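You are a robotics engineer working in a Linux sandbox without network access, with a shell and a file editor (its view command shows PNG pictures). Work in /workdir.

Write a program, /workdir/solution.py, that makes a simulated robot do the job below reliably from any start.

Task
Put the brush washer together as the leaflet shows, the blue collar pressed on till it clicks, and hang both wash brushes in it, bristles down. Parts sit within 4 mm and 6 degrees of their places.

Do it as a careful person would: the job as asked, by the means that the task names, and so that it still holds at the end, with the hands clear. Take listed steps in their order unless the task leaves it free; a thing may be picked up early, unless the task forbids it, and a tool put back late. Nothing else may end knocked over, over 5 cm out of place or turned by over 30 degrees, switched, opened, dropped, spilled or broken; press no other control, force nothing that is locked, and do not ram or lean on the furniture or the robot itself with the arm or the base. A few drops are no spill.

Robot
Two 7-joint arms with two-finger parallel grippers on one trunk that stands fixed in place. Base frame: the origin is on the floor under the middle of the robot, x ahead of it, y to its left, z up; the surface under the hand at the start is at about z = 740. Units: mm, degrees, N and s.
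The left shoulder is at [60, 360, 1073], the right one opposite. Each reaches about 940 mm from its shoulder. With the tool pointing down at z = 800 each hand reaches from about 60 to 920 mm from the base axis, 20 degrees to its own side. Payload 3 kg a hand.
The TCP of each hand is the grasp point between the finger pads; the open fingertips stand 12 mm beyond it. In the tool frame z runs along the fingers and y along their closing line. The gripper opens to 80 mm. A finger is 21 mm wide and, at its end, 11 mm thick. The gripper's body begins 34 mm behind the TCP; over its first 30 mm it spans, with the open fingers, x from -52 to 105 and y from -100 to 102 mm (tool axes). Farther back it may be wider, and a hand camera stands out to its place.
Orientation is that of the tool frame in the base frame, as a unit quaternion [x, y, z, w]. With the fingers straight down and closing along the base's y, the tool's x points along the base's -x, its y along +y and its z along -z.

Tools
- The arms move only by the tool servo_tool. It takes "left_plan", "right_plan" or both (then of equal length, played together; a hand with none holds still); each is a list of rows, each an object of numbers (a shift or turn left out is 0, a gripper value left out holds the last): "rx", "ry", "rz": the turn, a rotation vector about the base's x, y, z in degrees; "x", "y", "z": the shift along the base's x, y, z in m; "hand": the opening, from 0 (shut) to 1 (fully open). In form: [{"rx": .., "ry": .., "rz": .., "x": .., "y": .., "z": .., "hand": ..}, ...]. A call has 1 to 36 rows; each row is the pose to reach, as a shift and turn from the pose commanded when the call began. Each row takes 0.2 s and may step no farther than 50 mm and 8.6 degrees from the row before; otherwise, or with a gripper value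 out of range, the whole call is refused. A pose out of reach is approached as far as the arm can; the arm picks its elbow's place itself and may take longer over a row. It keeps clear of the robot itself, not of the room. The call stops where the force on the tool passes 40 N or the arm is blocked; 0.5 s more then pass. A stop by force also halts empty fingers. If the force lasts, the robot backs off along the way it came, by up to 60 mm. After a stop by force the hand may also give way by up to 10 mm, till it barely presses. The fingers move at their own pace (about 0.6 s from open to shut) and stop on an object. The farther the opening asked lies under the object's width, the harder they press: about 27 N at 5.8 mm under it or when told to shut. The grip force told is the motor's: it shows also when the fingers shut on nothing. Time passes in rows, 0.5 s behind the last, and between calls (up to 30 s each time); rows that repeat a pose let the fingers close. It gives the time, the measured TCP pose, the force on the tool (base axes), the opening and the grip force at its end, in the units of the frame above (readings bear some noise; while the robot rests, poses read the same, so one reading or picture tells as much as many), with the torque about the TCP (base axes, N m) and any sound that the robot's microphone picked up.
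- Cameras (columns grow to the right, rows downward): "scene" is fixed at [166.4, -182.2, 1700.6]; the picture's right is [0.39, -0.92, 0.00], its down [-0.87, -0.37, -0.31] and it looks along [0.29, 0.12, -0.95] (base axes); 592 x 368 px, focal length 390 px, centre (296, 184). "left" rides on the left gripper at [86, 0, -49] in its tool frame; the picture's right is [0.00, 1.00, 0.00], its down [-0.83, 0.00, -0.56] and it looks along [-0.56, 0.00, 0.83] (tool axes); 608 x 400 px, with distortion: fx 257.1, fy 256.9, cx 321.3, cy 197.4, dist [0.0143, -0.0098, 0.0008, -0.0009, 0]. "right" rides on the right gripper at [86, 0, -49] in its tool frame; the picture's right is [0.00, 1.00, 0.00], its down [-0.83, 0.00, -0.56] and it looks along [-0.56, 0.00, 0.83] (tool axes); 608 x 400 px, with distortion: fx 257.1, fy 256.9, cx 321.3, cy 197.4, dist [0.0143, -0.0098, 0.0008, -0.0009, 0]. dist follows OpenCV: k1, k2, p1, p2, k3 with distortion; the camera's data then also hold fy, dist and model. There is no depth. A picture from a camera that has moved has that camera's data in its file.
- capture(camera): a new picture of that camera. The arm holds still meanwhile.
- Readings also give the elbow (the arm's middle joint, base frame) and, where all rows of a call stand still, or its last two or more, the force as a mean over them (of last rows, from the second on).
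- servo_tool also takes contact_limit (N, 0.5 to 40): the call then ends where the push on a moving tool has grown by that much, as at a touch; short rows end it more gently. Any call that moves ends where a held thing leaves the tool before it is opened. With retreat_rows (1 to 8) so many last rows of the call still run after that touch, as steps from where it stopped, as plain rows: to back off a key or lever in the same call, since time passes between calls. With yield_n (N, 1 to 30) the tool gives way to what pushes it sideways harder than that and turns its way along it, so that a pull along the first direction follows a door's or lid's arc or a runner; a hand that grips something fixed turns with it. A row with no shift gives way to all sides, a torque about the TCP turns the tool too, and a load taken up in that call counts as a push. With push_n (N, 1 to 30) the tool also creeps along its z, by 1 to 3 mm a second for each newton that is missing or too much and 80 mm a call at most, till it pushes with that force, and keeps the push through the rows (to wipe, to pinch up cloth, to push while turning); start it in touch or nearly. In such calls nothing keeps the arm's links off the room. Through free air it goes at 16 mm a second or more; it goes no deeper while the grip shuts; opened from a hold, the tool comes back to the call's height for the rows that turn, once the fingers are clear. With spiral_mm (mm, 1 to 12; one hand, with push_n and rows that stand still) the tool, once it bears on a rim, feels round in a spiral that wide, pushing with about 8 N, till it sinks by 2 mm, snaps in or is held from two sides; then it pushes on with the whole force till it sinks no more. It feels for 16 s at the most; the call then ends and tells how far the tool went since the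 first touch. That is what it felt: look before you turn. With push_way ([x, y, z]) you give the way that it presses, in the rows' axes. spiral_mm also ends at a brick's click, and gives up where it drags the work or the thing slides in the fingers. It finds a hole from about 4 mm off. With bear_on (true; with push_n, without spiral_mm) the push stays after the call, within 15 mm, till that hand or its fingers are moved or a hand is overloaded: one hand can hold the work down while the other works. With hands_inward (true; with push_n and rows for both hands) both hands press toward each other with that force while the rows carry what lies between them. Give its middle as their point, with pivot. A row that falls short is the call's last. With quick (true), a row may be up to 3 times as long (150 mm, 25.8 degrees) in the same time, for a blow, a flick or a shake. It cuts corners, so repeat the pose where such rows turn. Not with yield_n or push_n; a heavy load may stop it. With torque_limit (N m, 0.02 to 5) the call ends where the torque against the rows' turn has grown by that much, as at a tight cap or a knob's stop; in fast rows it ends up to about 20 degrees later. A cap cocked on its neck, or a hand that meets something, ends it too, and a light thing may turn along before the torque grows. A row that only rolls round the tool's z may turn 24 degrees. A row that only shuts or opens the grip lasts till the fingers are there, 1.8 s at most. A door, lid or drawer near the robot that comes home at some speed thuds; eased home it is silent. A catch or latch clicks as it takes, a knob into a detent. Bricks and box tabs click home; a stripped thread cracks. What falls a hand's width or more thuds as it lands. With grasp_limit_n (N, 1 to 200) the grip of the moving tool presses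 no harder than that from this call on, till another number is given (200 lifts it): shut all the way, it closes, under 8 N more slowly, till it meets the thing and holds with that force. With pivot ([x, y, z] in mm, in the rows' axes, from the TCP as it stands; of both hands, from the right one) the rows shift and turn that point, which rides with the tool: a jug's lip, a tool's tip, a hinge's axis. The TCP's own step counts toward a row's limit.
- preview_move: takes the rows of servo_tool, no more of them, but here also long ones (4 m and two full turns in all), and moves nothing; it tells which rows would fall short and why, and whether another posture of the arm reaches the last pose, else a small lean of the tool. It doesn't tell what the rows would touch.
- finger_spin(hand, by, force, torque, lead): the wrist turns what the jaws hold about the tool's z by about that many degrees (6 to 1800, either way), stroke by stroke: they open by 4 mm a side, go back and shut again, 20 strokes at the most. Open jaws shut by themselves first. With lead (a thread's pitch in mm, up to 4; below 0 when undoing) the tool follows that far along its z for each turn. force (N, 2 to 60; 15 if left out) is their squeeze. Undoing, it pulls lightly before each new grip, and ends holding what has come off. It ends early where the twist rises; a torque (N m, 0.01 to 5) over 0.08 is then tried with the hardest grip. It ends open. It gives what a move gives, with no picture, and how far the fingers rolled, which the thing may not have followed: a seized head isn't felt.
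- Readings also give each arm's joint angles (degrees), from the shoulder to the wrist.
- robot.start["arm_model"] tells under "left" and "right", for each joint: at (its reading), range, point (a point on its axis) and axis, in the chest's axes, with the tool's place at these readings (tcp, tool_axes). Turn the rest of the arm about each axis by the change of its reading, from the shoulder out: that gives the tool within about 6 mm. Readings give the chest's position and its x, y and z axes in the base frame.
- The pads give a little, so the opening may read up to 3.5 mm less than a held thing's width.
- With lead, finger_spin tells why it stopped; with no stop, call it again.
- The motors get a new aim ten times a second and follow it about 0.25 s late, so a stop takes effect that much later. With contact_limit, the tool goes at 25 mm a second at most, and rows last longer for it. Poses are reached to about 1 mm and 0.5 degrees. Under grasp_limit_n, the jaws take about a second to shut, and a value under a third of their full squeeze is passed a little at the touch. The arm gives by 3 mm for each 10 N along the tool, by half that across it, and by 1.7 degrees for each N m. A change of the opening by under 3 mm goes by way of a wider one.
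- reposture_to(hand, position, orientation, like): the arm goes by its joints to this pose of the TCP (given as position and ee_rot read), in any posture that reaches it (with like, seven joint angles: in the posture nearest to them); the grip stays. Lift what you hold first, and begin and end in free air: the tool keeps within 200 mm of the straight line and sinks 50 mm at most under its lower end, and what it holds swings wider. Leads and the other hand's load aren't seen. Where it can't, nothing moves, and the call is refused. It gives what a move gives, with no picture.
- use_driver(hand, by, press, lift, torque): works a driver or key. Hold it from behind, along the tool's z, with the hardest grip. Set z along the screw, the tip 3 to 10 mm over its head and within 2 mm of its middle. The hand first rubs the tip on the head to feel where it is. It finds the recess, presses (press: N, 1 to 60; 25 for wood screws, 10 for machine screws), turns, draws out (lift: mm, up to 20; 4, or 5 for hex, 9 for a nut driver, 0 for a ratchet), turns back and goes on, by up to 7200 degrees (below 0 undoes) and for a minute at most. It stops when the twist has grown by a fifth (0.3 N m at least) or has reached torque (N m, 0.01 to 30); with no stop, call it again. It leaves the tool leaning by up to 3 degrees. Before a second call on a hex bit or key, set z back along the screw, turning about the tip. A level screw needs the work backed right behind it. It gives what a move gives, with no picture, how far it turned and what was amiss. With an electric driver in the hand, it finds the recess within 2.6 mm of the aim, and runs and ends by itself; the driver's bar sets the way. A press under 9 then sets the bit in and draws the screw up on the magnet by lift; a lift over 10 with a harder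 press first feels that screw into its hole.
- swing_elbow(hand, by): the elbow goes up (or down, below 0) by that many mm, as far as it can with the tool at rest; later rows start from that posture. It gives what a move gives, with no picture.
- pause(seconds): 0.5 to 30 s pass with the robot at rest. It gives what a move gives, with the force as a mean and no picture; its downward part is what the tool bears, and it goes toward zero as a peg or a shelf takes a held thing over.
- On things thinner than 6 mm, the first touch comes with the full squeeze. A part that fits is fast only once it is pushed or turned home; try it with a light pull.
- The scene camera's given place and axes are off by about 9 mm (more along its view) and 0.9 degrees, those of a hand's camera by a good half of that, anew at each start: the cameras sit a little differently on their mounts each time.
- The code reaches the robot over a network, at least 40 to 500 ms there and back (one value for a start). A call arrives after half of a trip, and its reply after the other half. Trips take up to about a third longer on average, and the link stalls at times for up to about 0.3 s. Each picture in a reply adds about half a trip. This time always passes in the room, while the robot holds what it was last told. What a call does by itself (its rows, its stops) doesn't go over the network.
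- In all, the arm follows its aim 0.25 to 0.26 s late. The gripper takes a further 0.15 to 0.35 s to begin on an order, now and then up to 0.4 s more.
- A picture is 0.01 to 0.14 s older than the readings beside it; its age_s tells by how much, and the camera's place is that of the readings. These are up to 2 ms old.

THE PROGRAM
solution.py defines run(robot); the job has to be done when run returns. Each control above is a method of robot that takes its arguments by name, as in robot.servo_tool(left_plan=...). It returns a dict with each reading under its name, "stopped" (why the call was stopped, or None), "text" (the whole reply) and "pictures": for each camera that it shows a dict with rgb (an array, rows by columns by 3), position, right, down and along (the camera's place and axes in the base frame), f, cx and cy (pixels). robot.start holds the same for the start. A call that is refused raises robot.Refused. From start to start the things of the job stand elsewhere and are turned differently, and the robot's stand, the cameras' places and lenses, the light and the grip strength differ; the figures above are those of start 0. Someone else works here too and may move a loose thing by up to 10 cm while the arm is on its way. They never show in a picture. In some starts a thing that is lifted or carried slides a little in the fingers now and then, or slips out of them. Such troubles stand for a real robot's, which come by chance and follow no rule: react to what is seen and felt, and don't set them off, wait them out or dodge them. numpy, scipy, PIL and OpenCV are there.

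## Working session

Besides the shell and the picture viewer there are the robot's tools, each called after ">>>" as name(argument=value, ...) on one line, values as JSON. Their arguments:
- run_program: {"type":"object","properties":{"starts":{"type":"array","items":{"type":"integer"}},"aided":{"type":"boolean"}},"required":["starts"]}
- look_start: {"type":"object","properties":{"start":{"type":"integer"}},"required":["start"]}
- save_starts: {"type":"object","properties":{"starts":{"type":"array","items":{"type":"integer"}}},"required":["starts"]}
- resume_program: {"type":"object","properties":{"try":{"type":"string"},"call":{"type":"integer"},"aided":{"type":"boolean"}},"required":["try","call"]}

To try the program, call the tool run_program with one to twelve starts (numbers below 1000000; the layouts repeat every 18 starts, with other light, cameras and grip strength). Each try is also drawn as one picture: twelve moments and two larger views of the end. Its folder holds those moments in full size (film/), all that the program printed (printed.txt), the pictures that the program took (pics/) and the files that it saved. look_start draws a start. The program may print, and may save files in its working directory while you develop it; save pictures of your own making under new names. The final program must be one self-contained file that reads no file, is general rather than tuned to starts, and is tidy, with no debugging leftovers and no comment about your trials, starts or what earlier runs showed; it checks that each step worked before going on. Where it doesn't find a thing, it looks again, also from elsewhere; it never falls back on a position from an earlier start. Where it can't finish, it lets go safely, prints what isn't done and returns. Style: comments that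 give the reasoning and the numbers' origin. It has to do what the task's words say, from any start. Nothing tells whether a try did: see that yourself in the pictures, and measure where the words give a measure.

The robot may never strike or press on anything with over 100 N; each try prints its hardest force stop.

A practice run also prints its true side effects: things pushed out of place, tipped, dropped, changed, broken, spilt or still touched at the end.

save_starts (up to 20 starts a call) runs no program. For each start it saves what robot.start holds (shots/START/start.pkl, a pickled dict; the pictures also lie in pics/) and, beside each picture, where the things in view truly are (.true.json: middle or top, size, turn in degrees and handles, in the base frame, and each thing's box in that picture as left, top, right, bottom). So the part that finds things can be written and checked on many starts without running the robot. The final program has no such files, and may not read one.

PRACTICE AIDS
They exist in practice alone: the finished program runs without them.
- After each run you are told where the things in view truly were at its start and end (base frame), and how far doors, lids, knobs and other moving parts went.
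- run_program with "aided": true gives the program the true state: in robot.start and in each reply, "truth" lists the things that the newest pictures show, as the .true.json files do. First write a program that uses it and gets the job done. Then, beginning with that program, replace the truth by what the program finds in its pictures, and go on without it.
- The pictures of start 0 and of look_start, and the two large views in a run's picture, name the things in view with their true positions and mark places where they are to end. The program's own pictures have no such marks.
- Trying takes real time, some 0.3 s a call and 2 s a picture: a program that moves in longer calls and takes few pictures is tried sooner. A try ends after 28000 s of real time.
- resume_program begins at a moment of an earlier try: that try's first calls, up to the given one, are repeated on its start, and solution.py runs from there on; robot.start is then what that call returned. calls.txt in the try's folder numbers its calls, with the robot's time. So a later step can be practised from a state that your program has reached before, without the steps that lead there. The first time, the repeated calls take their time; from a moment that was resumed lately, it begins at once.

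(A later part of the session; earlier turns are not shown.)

View /workdir/dev/v.png

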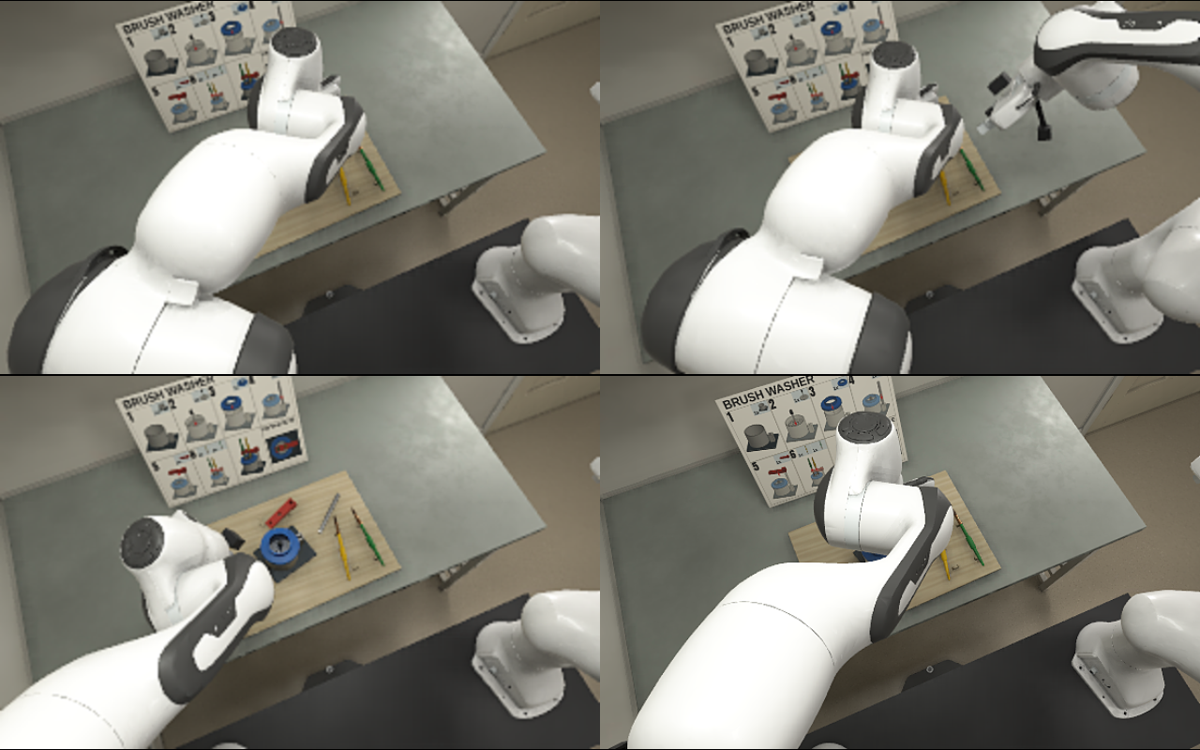

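```bash
cd /workdir; ls; ls src dev runs; wc -l src/*; cat dev/build.sh
```

```text
__pycache__
dev
pics
runs
shots
solution.py
src
start0
dev:
D_pot.json
a.log
b.log
build.sh
crop.py
ed.py
fake.py
hands.py
l.log
lg.py
lib0.py
logwrap.py
m.py
meas.py
meas_b.py
meas_f.py
meas_l.py
meas_pot.py
mont.py
mont0.png
mont1.png
nz.py
off.py
pic.py
rel.py
s.pkl
s2.pkl
st.py
t1.py
t10.py
t11.py
t12.py
t2.py
t3.py
t4.py
t5.py
t6.py
t7.py
t8.py
t9.py
v.png
v2.png
views.pkl
x_arm.py
x_phys.py
x_stop.py
x_survey.py

runs:
002_start1
003_start0
004_start0
005_start0
006_start2
007_start0
008_start0
008_start1
008_start2
008_start3
008_start4
008_start5
009_start8
010_start8
011_start8
012_start8
013_start8

src:
a_geom.py
b_parts.py
c_fit.py
d_find.py
e_chain.py
f_room.py
g_plan.py
h_job.py
  210 src/a_geom.py
   60 src/b_parts.py
  205 src/c_fit.py
  233 src/d_find.py
  120 src/e_chain.py
  264 src/f_room.py
  183 src/g_plan.py
  456 src/h_job.py
 1731 total
#!/bin/bash
# build.sh            -> development build (records calls)
# build.sh final      -> clean build
# build.sh x file.py  -> experiment: library + file
cd /workdir
if [ "$1" = final ]; then cat src/*.py | grep -v '# DEV$' > solution.py
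elif [ "$1" = x ]; then cat src/*.py "$2" dev/logwrap.py > solution.py
elif [ "$1" = resume ]; then cat src/*.py dev/logwrap.py $3 > solution.py; python -c "print('_STATE = _pk.loads(%r)' % open('$2','rb').read())" >> solution.py
else cat src/*.py dev/logwrap.py > solution.py; fi
python -m py_compile solution.py && wc -l solution.py
```

```bash
cd /workdir; cat src/a_geom.py src/b_parts.py src/c_fit.py
```

```text
import functools
import itertools
import math
import re
from collections import Counter, namedtuple

import cv2
import numpy as np
from scipy.linalg import block_diag
from scipy.spatial.distance import cdist
from scipy.spatial.transform import Rotation

# ------------------------------------------------------------------ geometry
# Lengths are in mm, angles in degrees. A pose is a 4 x 4 matrix.

X, Y, Z = np.eye(3)


def unit(v):
    v = np.asarray(v, float)
    return v / (np.linalg.norm(v, axis=-1, keepdims=True) + 1e-12)


def pose(R=None, p=(0, 0, 0)):
    T = np.eye(4)
    T[:3, :3] = np.eye(3) if R is None else R
    T[:3, 3] = p
    return T


def shift(*p):
    return pose(None, np.ravel(p))


def turn(axis, degrees):
    return pose(Rotation.from_rotvec(unit(axis) * degrees, degrees=True).as_matrix())


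def inv(T):
    return pose(T[:3, :3].T, -T[:3, :3].T @ T[:3, 3])


def apply(T, P):
    return np.asarray(P, float) @ T[:3, :3].T + T[:3, 3]


def frame(z, x, p=(0, 0, 0)):
    """The pose with this z axis and its x axis as near to x as can be."""
    z = unit(z)
    y = unit(np.cross(z, x))
    return pose(np.column_stack([np.cross(y, z), y, z]), p)


def rotvec(R):
    return Rotation.from_matrix(R[:3, :3]).as_rotvec(degrees=True)


def angle(a, b):
    return float(np.degrees(np.arccos(np.clip(unit(a) @ unit(b), -1, 1))))


def heading(degrees):
    return np.array([np.cos(np.radians(degrees)), np.sin(np.radians(degrees)), 0])


def bearing(v):
    return float(np.degrees(np.arctan2(v[1], v[0])))


def norm(v):
    return float(np.linalg.norm(v))


# ---------------------------------------------------------------- the solids
# A solid tells where a camera should see its edges (points, tangents and which
# of them face the eye) and where rays first meet it.

class Box:
    """A block from corner lo to corner hi, its edges rounded by `radius`."""

    def __init__(self, lo, hi, radius=0.0, step=4.0, creases=True, foot=True):
        self.lo, self.hi = np.array(lo, float), np.array(hi, float)
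        self.radius, self.creases = radius, creases
        mid, half = (self.lo + self.hi) / 2, (self.hi - self.lo) / 2
        rows = []
        for a in range(3):
            t, b, c = np.eye(3)[[a, (a + 1) % 3, (a + 2) % 3]]
            for s in spaced(2 * half[a], step):
                for n1 in (b, -b):
                    for n2 in (c, -c):
                        if foot or (n1 + n2)[2] >= 0:
                            rows.append([mid + t * half * (2 * s - 1) + (n1 + n2) * (half - radius), t, n1, n2])
        self.core, self.tangent, self.n1, self.n2 = np.array(rows).transpose(1, 0, 2)

    def edges(self, eye):
        sight = eye - self.core
        a, b = (sight * self.n1).sum(1), (sight * self.n2).sum(1)
        outline = (a > 0) != (b > 0)
        # On a rounded edge the outline lies where the surface is square to the sight line.
        out = np.where(outline[:, None], np.abs(b)[:, None] * self.n1 + np.abs(a)[:, None] * self.n2,
                       self.n1 + self.n2)
        return self.core + self.radius * unit(out), self.tangent, outline | (self.creases & (a > 0))

    def first_hit(self, eye, rays):
        with np.errstate(divide='ignore', invalid='ignore'):
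            a, b = (self.lo + 0.6 * self.radius - eye) / rays, (self.hi - 0.6 * self.radius - eye) / rays
        near, far = np.minimum(a, b).max(1), np.maximum(a, b).min(1)
        return np.where((near < far) & (near > 0), near, np.inf)

    def distance(self, P):
        d = np.maximum(self.lo - P, P - self.hi)
        return np.linalg.norm(np.maximum(d, 0), axis=1) + np.minimum(d.max(1), 0)


class Lathe:
    """A turned body round the z axis through `at`. The profile's (r, z) corners run
    counter-clockwise; those listed in `rings` show as lines even inside the outline."""

    def __init__(self, profile, rings=(), at=(0, 0, 0), step=4.0):
        self.profile, self.at = np.array(profile, float), np.array(at, float)
        d = np.roll(self.profile, -1, 0) - self.profile
        normal = unit(np.column_stack([d[:, 1], -d[:, 0]]))
        sides, circles = [], []
        for i, (r, z) in enumerate(self.profile):
            if normal[i, 0] > 1e-6:
                sides += [[r + s * d[i, 0], z + s * d[i, 1], *normal[i], sign]
                          for s in spaced(norm(d[i]), step) for sign in (1, -1)]
            if r > 0:
                circles += [[r, z, *normal[i - 1], *normal[i], 2 * np.pi * s, i in rings]
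                            for s in spaced(2 * np.pi * r, min(step, r / 3))]
        self.sides, self.circles = np.reshape(sides, (-1, 5)).T, np.array(circles, float).T

    def edges(self, eye):
        eye = eye - self.at
        far, toward = np.hypot(eye[0], eye[1]) + 1e-9, np.arctan2(eye[1], eye[0])
        r, z, nr, nz, sign = self.sides
        cosine = (r - nz * (eye[2] - z) / nr) / far
        a = toward + sign * np.arccos(np.clip(cosine, -1, 1))
        P = np.column_stack([r * np.cos(a), r * np.sin(a), z])
        T = np.column_stack([-nz * np.cos(a), -nz * np.sin(a), nr])
        r, z, nr1, nz1, nr2, nz2, a, ring = self.circles
        radial, up = far * np.cos(a - toward) - r, eye[2] - z
        front1, front2 = nr1 * radial + nz1 * up > 0, nr2 * radial + nz2 * up > 0
        return (np.vstack([P, np.column_stack([r * np.cos(a), r * np.sin(a), z])]) + self.at,
                np.vstack([T, np.column_stack([-np.sin(a), np.cos(a), 0 * a])]),
                np.r_[np.abs(cosine) < 0.97, (front1 != front2) | (front1 & (ring > 0))])

    def first_hit(self, eye, rays):
        eye = eye - self.at
        best = np.full(len(rays), np.inf)
        flat2, mixed, eye2 = (rays[:, :2] ** 2).sum(1), rays[:, :2] @ eye[:2], eye[:2] @ eye[:2]
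        with np.errstate(divide='ignore', invalid='ignore'):
            for (r0, z0), (r1, z1) in zip(self.profile, np.roll(self.profile, -1, 0)):
                if abs(z1 - z0) < 1e-6:
                    t = (z0 - eye[2]) / rays[:, 2]
                    r2 = flat2 * t * t + 2 * mixed * t + eye2
                    best = np.where((t > 0) & (t < best) & ((r2 - r0 * r0) * (r2 - r1 * r1) < 0), t, best)
                elif r0 + r1 > 0:
                    slope = (r1 - r0) / (z1 - z0)
                    k0, k1 = r0 + slope * (eye[2] - z0), slope * rays[:, 2]
                    a, b, c = flat2 - k1 * k1, mixed - k0 * k1, eye2 - k0 * k0
                    root = np.sqrt(b * b - a * c)
                    for t in ((-b - root) / a, (-b + root) / a):
                        z = eye[2] + t * rays[:, 2]
                        best = np.where((t > 0) & (t < best) & ((z - z0) * (z - z1) < 0), t, best)
        return best

    def distance(self, P):
        P = P - self.at
        Q = np.column_stack([np.hypot(P[:, 0], P[:, 1]), P[:, 2]])[:, None] - self.profile
        d = np.roll(self.profile, -1, 0) - self.profile
        along = np.clip((Q * d).sum(2) / (d * d).sum(1), 0, 1)
        gap = np.linalg.norm(Q - along[..., None] * d, axis=2).min(1)
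        share = Q[..., 1] / (d[:, 1] + 1e-12)
        inside = ((share >= 0) & (share < 1) & (share * d[:, 0] > Q[..., 0])).sum(1) % 2
        return np.where(inside, -gap, gap)


class Line:
    """A closed line on a surface, such as the mouth of a hole; it hides nothing."""

    def __init__(self, corners, normal=Z, step=4.0):
        corners = np.array(corners, float)
        rows = [[a + s * (b - a), unit(b - a)] for a, b in zip(corners, np.roll(corners, -1, 0))
                for s in spaced(norm(b - a), step)]
        (self.points, self.tangent), self.normal = np.array(rows).transpose(1, 0, 2), normal

    def edges(self, eye):
        return self.points, self.tangent, unit(eye - self.points) @ self.normal > 0.2

    def first_hit(self, eye, rays):
        return np.full(len(rays), np.inf)

    def distance(self, P):
        return np.full(len(P), np.inf)


def spaced(length, step):
    """Where to sample an edge, as fractions of it; corners are left out as they blur."""
    count = max(1, int(length / step))
    return (np.arange(count) + 1) / (count + 1)


def circle(x, y, z, r, count=20):
    r = r / np.cos(np.pi / count)       # the sides' middles then lie on the circle
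    return [np.array([x, y, z]) + r * heading(a) for a in np.arange(count) * 360 / count]


def square(x, y, z, side):
    return [(x + a * side / 2, y + b * side / 2, z) for a, b in ((1, 1), (-1, 1), (-1, -1), (1, -1))]


# ----------------------------------------------------------------- the parts
# All sizes were measured by fitting these shapes to close pictures from several sides.

ORDER = ('sieve', 'collar', 'post', 'hanger', 'yellow', 'green')       # the leaflet's steps 2 to 6
BEARER = {'sieve': 'pot', 'collar': 'pot', 'post': 'pot', 'hanger': 'post', 'yellow': 'hanger', 'green': 'hanger'}
PLAY = (0.7, 0.7, 0.5, 0.8, 0.8, 1.5)       # how far post and hanger may shift and turn in their joints

BOARD_THICK, BOARD_RIM = 10.7, np.array([(165, 240, 0), (-165, 240, 0), (-165, -240, 0), (165, -240, 0)])
PLATE_TOP, POT_FLOOR, POT_RIM = 7.5, 11.5, 76.3
COLLAR_SEAT = POT_RIM - 8
SOCKET_X, SOCKET_FLOOR, SOCKET_TOP = 61.0, 13.5, 47.5
POST_LENGTH = 131.0
BAR_THICK, CAP_TOP, CAP_DEPTH = 11.8, 25.6, 22.0
HOLE_X = {'yellow': -44.0, 'green': -78.0}      # the leaflet hangs the yellow brush next to the post
SHOULDER = 99.3                                 # from a brush's tip to the step that it hangs by
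THINNEST = 2.0                                  # fingers nearer than this hold nothing

BRUSH = [Lathe([(0, 0), (2.4, 7), (3.5, 14), (3.7, 27.3), (4.3, 59.4), (4.3, SHOULDER), (7, SHOULDER), (7, 131.5),
                (4.55, 135.5), (4.25, 160), (2.7, 186.7), (0, 188.7)], rings=(3, 4, 6), step=2.5)]

# Each part's z axis points up as it will sit in the washer.
SHAPES = {
    # Origin under the pot's middle, x toward the socket. The plate's lower edges drown in its shadow.
    'pot': [Box((-55, -55, 0), (78, 55, PLATE_TOP), 1.3, creases=False, foot=False),
            Lathe([(0, PLATE_TOP), (44, PLATE_TOP), (44, POT_RIM - 0.6), (43.4, POT_RIM), (41.4, POT_RIM),
                   (40.8, POT_RIM - 0.6), (40.8, POT_FLOOR), (0, POT_FLOOR)], rings=(5,)),
            Box((SOCKET_X - 9.3, -9.3, PLATE_TOP), (SOCKET_X + 9.3, 9.3, SOCKET_TOP), step=2.5, foot=False),
            Line(square(SOCKET_X, 0, SOCKET_TOP, 10.55), step=2)],
    # Origin between its feet, which hide under the disc.
    'sieve': [Lathe([(0, 11), (38.5, 11), (38.5, 12.6), (2.5, 12.6), (2.5, 65), (5.3, 65), (6.3, 66), (6.3, 83),
                     (4.3, 85), (0, 85)], rings=(2,), step=2.5)],
    'collar': [Lathe([(44.5, 0), (47.8, 0), (47.8, 10.6), (46.8, 11.6), (29.5, 11.6), (29.5, 25.2), (26.3, 25.2),
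                      (26.3, 8), (44.5, 8)], rings=(5, 6), step=3)],
    'post': [Box((-5, -5, 0), (5, 5, POST_LENGTH), 0.3, step=2.5)],
    # Origin in the mouth of the square hole under the cap, the arm along -x.
    'hanger': [Box((-90, -12, 0), (9.3, 12, BAR_THICK), step=3),
               Box((-9.2, -9.2, BAR_THICK), (9.2, 9.2, CAP_TOP), step=2.5, foot=False)]
    + [Line(circle(x, 0, BAR_THICK, 5.05)) for x in HOLE_X.values()],
    'yellow': BRUSH,
    'green': BRUSH,
    # Origin in the middle of its top, x across it and away from the robot.
    'board': [Line(BOARD_RIM, step=10)],
    # Origin under the middle of its lower edge, x away from the robot; the sheet leans back by 30 degrees.
    'leaflet': [Line([(0, -210, 5), (0, 210, 5), (150.5, 210, 265), (150.5, -210, 265)], (-0.87, 0, 0.5), step=10)],
}


def skin(solids):
    """Points all over a shape, about 8 mm apart."""
    points = np.vstack([solid.edges(900 * side)[0] for solid in solids for side in (X, Y)])
    return points[np.unique(np.round(points / 8), axis=0, return_index=True)[1]]


SKIN = {name: skin(solids) for name, solids in SHAPES.items()}
SKIN['sieve'] = np.vstack([SKIN['sieve'], circle(0, 0, 0, 30, 12)])        # its feet
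BOUNDS = {name: Box(points.min(0) - 5, points.max(0) + 5, step=1000) for name, points in SKIN.items()}
MIDDLE = {'pot': (0, 0, 38), 'sieve': (0, 0, 12), 'collar': (0, 0, 12), 'post': (0, 0, POST_LENGTH / 2),
          'hanger': (-40, 0, 6), 'yellow': (0, 0, 110), 'green': (0, 0, 110), 'board': (0, 0, 0), 'leaflet': (0, 0, 0)}


# ------------------------------------------------- fitting shapes to pictures

def nudged(T, step):
    """T shifted by step[:3] and turned by step[3:] about its own axes."""
    return T @ pose(Rotation.from_rotvec(step[3:], degrees=True).as_matrix(), step[:3])


def offset(A, B):
    """The step that nudges A onto B."""
    D = inv(A) @ B
    return np.r_[D[:3, 3], rotvec(D)]


class Unknown:
    """A pose to be fitted, with what is known of it beforehand: a guess and its spread."""

    def __init__(self, T, spread, axes=None):
        self.T = T
        self.expect(spread, axes)

    def expect(self, spread, axes=None):
        """Takes the present pose as the guess. The spread is along and round its own axes, or those given."""
        A = np.eye(4) if axes is None else inv(axes) @ self.T
        R, p = A[:3, :3], A[:3, 3]
        carry = np.block([[R, np.radians(np.cross(p, R.T).T)], [0 * R, R]]) / np.array(spread, float)[:, None]
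        self.guess, self.weight = self.T, carry.T @ carry


class Thing(Unknown):
    """A part, the board or the leaflet, posed in the base frame."""

    def __init__(self, name, T, spread=(20, 20, 20, 15, 15, 15), axes=None):
        self.name, self.solids = name, SHAPES[name]
        super().__init__(T, spread, axes)

    def expect(self, spread, axes=None):
        super().expect(spread, axes)
        if self.name == 'post':     # its faces mirror their surroundings, so pictures mislead about its roll
            self.weight[5, 5] += 1 / 0.2 ** 2

    @property
    def middle(self):
        return apply(self.T, MIDDLE[self.name])

    def edges(self, eye):
        """Points and tangents, in its own frame, of the edges that face the eye."""
        eye = apply(inv(self.T), eye)
        local, tangent, facing = (np.concatenate(a) for a in zip(*(solid.edges(eye) for solid in self.solids)))
        return local[facing], tangent[facing]


def hidden(P, eye, things):
    """Which points lie behind one of the things."""
    far, rays = np.linalg.norm(P - eye, axis=1), unit(P - eye)
    behind = np.zeros(len(P), bool)
    for thing in things:
        back = inv(thing.T)
        source, own = apply(back, eye), rays @ back[:3, :3].T
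        near = np.flatnonzero(BOUNDS[thing.name].first_hit(source, own) < far)
        for solid in thing.solids if len(near) else ():
            behind[near] |= solid.first_hit(source, own[near]) < far[near] - 2.5
    return behind


class View:
    """A hand camera's picture. Its true place is the stated one, corrected by the fitted error of the
    camera's mount and by this picture's own share of noise in the arm's readings."""

    def __init__(self, picture, hand, mount, tools, gaps):
        self.hand, self.mount, self.tools, self.gaps = hand, mount, tools, gaps
        self.stated = frame(picture['along'], picture['right'], picture['position'])
        self.noise = Unknown(np.eye(4), (0.3, 0.3, 0.3, 0.06, 0.06, 0.06))
        self.f = np.array([picture['f'], picture.get('fy', picture['f'])], float)
        self.centre = np.array([picture['cx'], picture['cy']], float)
        self.lens = np.array(picture.get('dist', np.zeros(5)), float)
        self.rgb = np.asarray(picture['rgb'], np.uint8)
        self.smooth = cv2.GaussianBlur(self.rgb.astype(np.float32), (0, 0), 0.7)
        self.size = np.array(self.rgb.shape[1::-1])
        self.open = np.ones(self.rgb.shape[:2], np.uint8)
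        self.mask_hands()

    @property
    def T(self):
        return self.stated @ self.mount.T @ self.noise.T

    def project(self, P):
        """The pixels of points, and the points in the camera's frame."""
        C = apply(inv(self.T), P)
        x, y = (C[:, :2] / np.maximum(C[:, 2:], 1e-3)).T
        k1, k2, p1, p2, k3 = self.lens
        r2 = np.minimum(x * x + y * y, 2.5)     # the lens formula folds back far outside the picture
        gain = 1 + r2 * (k1 + r2 * (k2 + r2 * k3))
        x, y = x * gain + 2 * p1 * x * y + p2 * (r2 + 2 * x * x), y * gain + p1 * (r2 + 2 * y * y) + 2 * p2 * x * y
        return np.column_stack([x, y]) * self.f + self.centre, C

    def mask_hands(self):
        """Marks where the hands hide the scene."""
        for hand, tool in self.tools.items():
            balls = hand_balls(self.gaps[hand])
            if hand == self.hand:
                balls = balls[balls[:, 0] < 30]
            pixels, C = self.project(apply(tool, balls[:, :3]))
            for (u, v), point, radius in zip(pixels, C, balls[:, 3]):
                if point[2] > radius + 15 and max(abs(u), abs(v)) < 2000:
                    reach = (radius + 1.5) * self.f[0] * norm(point) / point[2] ** 2 + 1
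                    cv2.circle(self.open, (round(u), round(v)), round(reach), 0, -1)

    def shows(self, pixels, C, margin=5):
        inside = (C[:, 2] > 25) & (pixels > margin).all(1) & (pixels < self.size - margin).all(1)
        u, v = np.clip(pixels, 0, self.size - 1).astype(int).T
        return inside & (self.open[v, u] > 0)

    def outline(self, thing, others):
        """The thing's edges in sight: points in its own frame, their pixels and the normals there."""
        T, eye = thing.T, self.T[:3, 3]
        local, tangent = thing.edges(eye)
        pixels, C = self.project(apply(T, local))
        keep = np.flatnonzero(self.shows(pixels, C))
        keep = keep[~hidden(apply(T, local[keep]), eye, [thing] + [o for o in others if o.name != thing.name])]
        along = unit(self.project(apply(T, local[keep] + 0.1 * tangent[keep]))[0] - pixels[keep])
        return local[keep], pixels[keep], along[:, ::-1] * (-1, 1)

    def sample(self, pixels, image=None):
        pixels = pixels.astype(np.float32)
        return cv2.remap(self.smooth if image is None else image, pixels[..., 0], pixels[..., 1], cv2.INTER_CUBIC,
                         borderMode=cv2.BORDER_REPLICATE)

    def find_edges(self, pixels, normals, reach):
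        """For each pixel the best edge within reach across it: how far off it lies, and how sure it is (0 to 1)."""
        s = np.arange(-np.ceil(reach) - 1, np.ceil(reach) + 1.1, 0.5)
        line = pixels[:, None] + s[:, None] * normals[:, None]
        aside = normals[:, None, ::-1] * (-1, 1)
        left, right = self.sample(line - aside), self.sample(line + aside)
        profile = (left + right + 2 * self.sample(line)) / 4
        slope = np.linalg.norm(profile[:, 2:] - profile[:, :-2], axis=2)
        crossing = np.linalg.norm(left - right, axis=2)[:, 2:-2] / 2       # an edge that runs another way
        s, before, at, after = s[2:-2], slope[:, :-2], slope[:, 1:-1], slope[:, 2:]
        peak = (at >= before) & (at > after) & (crossing < 0.6 * at + 1)
        best = (peak * np.sqrt(at) * np.exp(-0.5 * (s / reach) ** 2)).argmax(1)
        before, at, after, peak = (a[np.arange(len(best)), best] for a in (before, at, after, peak))
        # Grain and the wood's figure give slopes of up to about 4 grey levels a pixel.
        return (s[best] + 0.25 * (before - after) / np.minimum(before - 2 * at + after, -1e-3) * peak,
                peak * np.clip((at - 3) / 10, 0, 1))


def fit(things, views, others=(), reaches=(6, 4, 3, 2, 1.5), cameras=1):
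    """Moves the things' poses till their edges lie on the pictures' edges; `others` only hide things.
    The search narrows through `reaches`, in pixels. With `cameras` 1 each picture's noise is fitted too,
    with 2 also the cameras' mounts."""
    unknowns = list(things) + [view.noise for view in views] * (cameras > 0)
    unknowns += list(dict.fromkeys(view.mount for view in views)) * (cameras > 1)
    column = {unknown: slice(6 * i, 6 * i + 6) for i, unknown in enumerate(unknowns)}
    for reach in reaches:
        blocks, gaps, sure = [], [], []
        for view in views:
            for thing in things:
                local, pixels, normals = view.outline(thing, list(things) + list(others))
                if len(local) == 0:
                    continue
                gap, strength = view.find_edges(pixels, normals, reach)
                T = inv(view.T) @ thing.T
                C = apply(T, local)
                # How each gap changes as its point moves in the camera's frame.
                pull = np.column_stack([normals, -(normals * C[:, :2]).sum(1) / C[:, 2]]) * view.f[0] / C[:, 2:]
                J = np.zeros((len(local), 6 * len(unknowns)))
                own = pull @ T[:3, :3]
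                J[:, column[thing]] = np.hstack([own, np.radians(np.cross(local, own))])
                for camera in (view.noise, view.mount)[:cameras]:
                    J[:, column[camera]] = -np.hstack([pull, np.radians(np.cross(C, pull))])
                blocks.append(J), gaps.append(gap), sure.append(strength)
        if not blocks:
            return
        J, gaps, sure = np.vstack(blocks), np.concatenate(gaps), np.concatenate(sure)
        prior = block_diag(*(unknown.weight for unknown in unknowns))
        drift = np.concatenate([offset(unknown.guess, unknown.T) for unknown in unknowns])
        step = np.zeros(len(drift))
        for width in reach * np.array([1, 0.6, 0.4, 0.3]):
            # Neighbouring points share their errors, so each counts as if good to 1 pixel only.
            weight = sure / (1 + ((gaps - J @ step) / width) ** 2) ** 2
            information = (J.T * weight) @ J + prior
            step = np.linalg.solve(information, (J.T * weight) @ gaps - prior @ drift)
        for unknown in unknowns:
            unknown.T = nudged(unknown.T, step[column[unknown]])
    covariance = np.linalg.inv(information)
    for unknown in unknowns:
        unknown.doubt = covariance[column[unknown], column[unknown]]


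def agreement(thing, views, others=()):
    """The thing's edge points in sight, in its own frame, and how well the pictures bear out each (0 to 1)."""
    points, agree = [np.empty((0, 3))], [[]]
    for view in views:
        local, pixels, normals = view.outline(thing, others)
        if len(pixels):
            gap, strength = view.find_edges(pixels, normals, 2)
            points.append(local), agree.append(np.minimum(1, 2 * strength) * np.exp(-0.5 * (gap / 0.8) ** 2))
    return np.vstack(points), np.concatenate(agree)


def support(thing, views, others=()):
    """The share of the thing's edges in sight that the pictures bear out; a mere handful counts for less."""
    agree = agreement(thing, views, others)[1]
    return float(agree.sum() / (len(agree) + 8))
```

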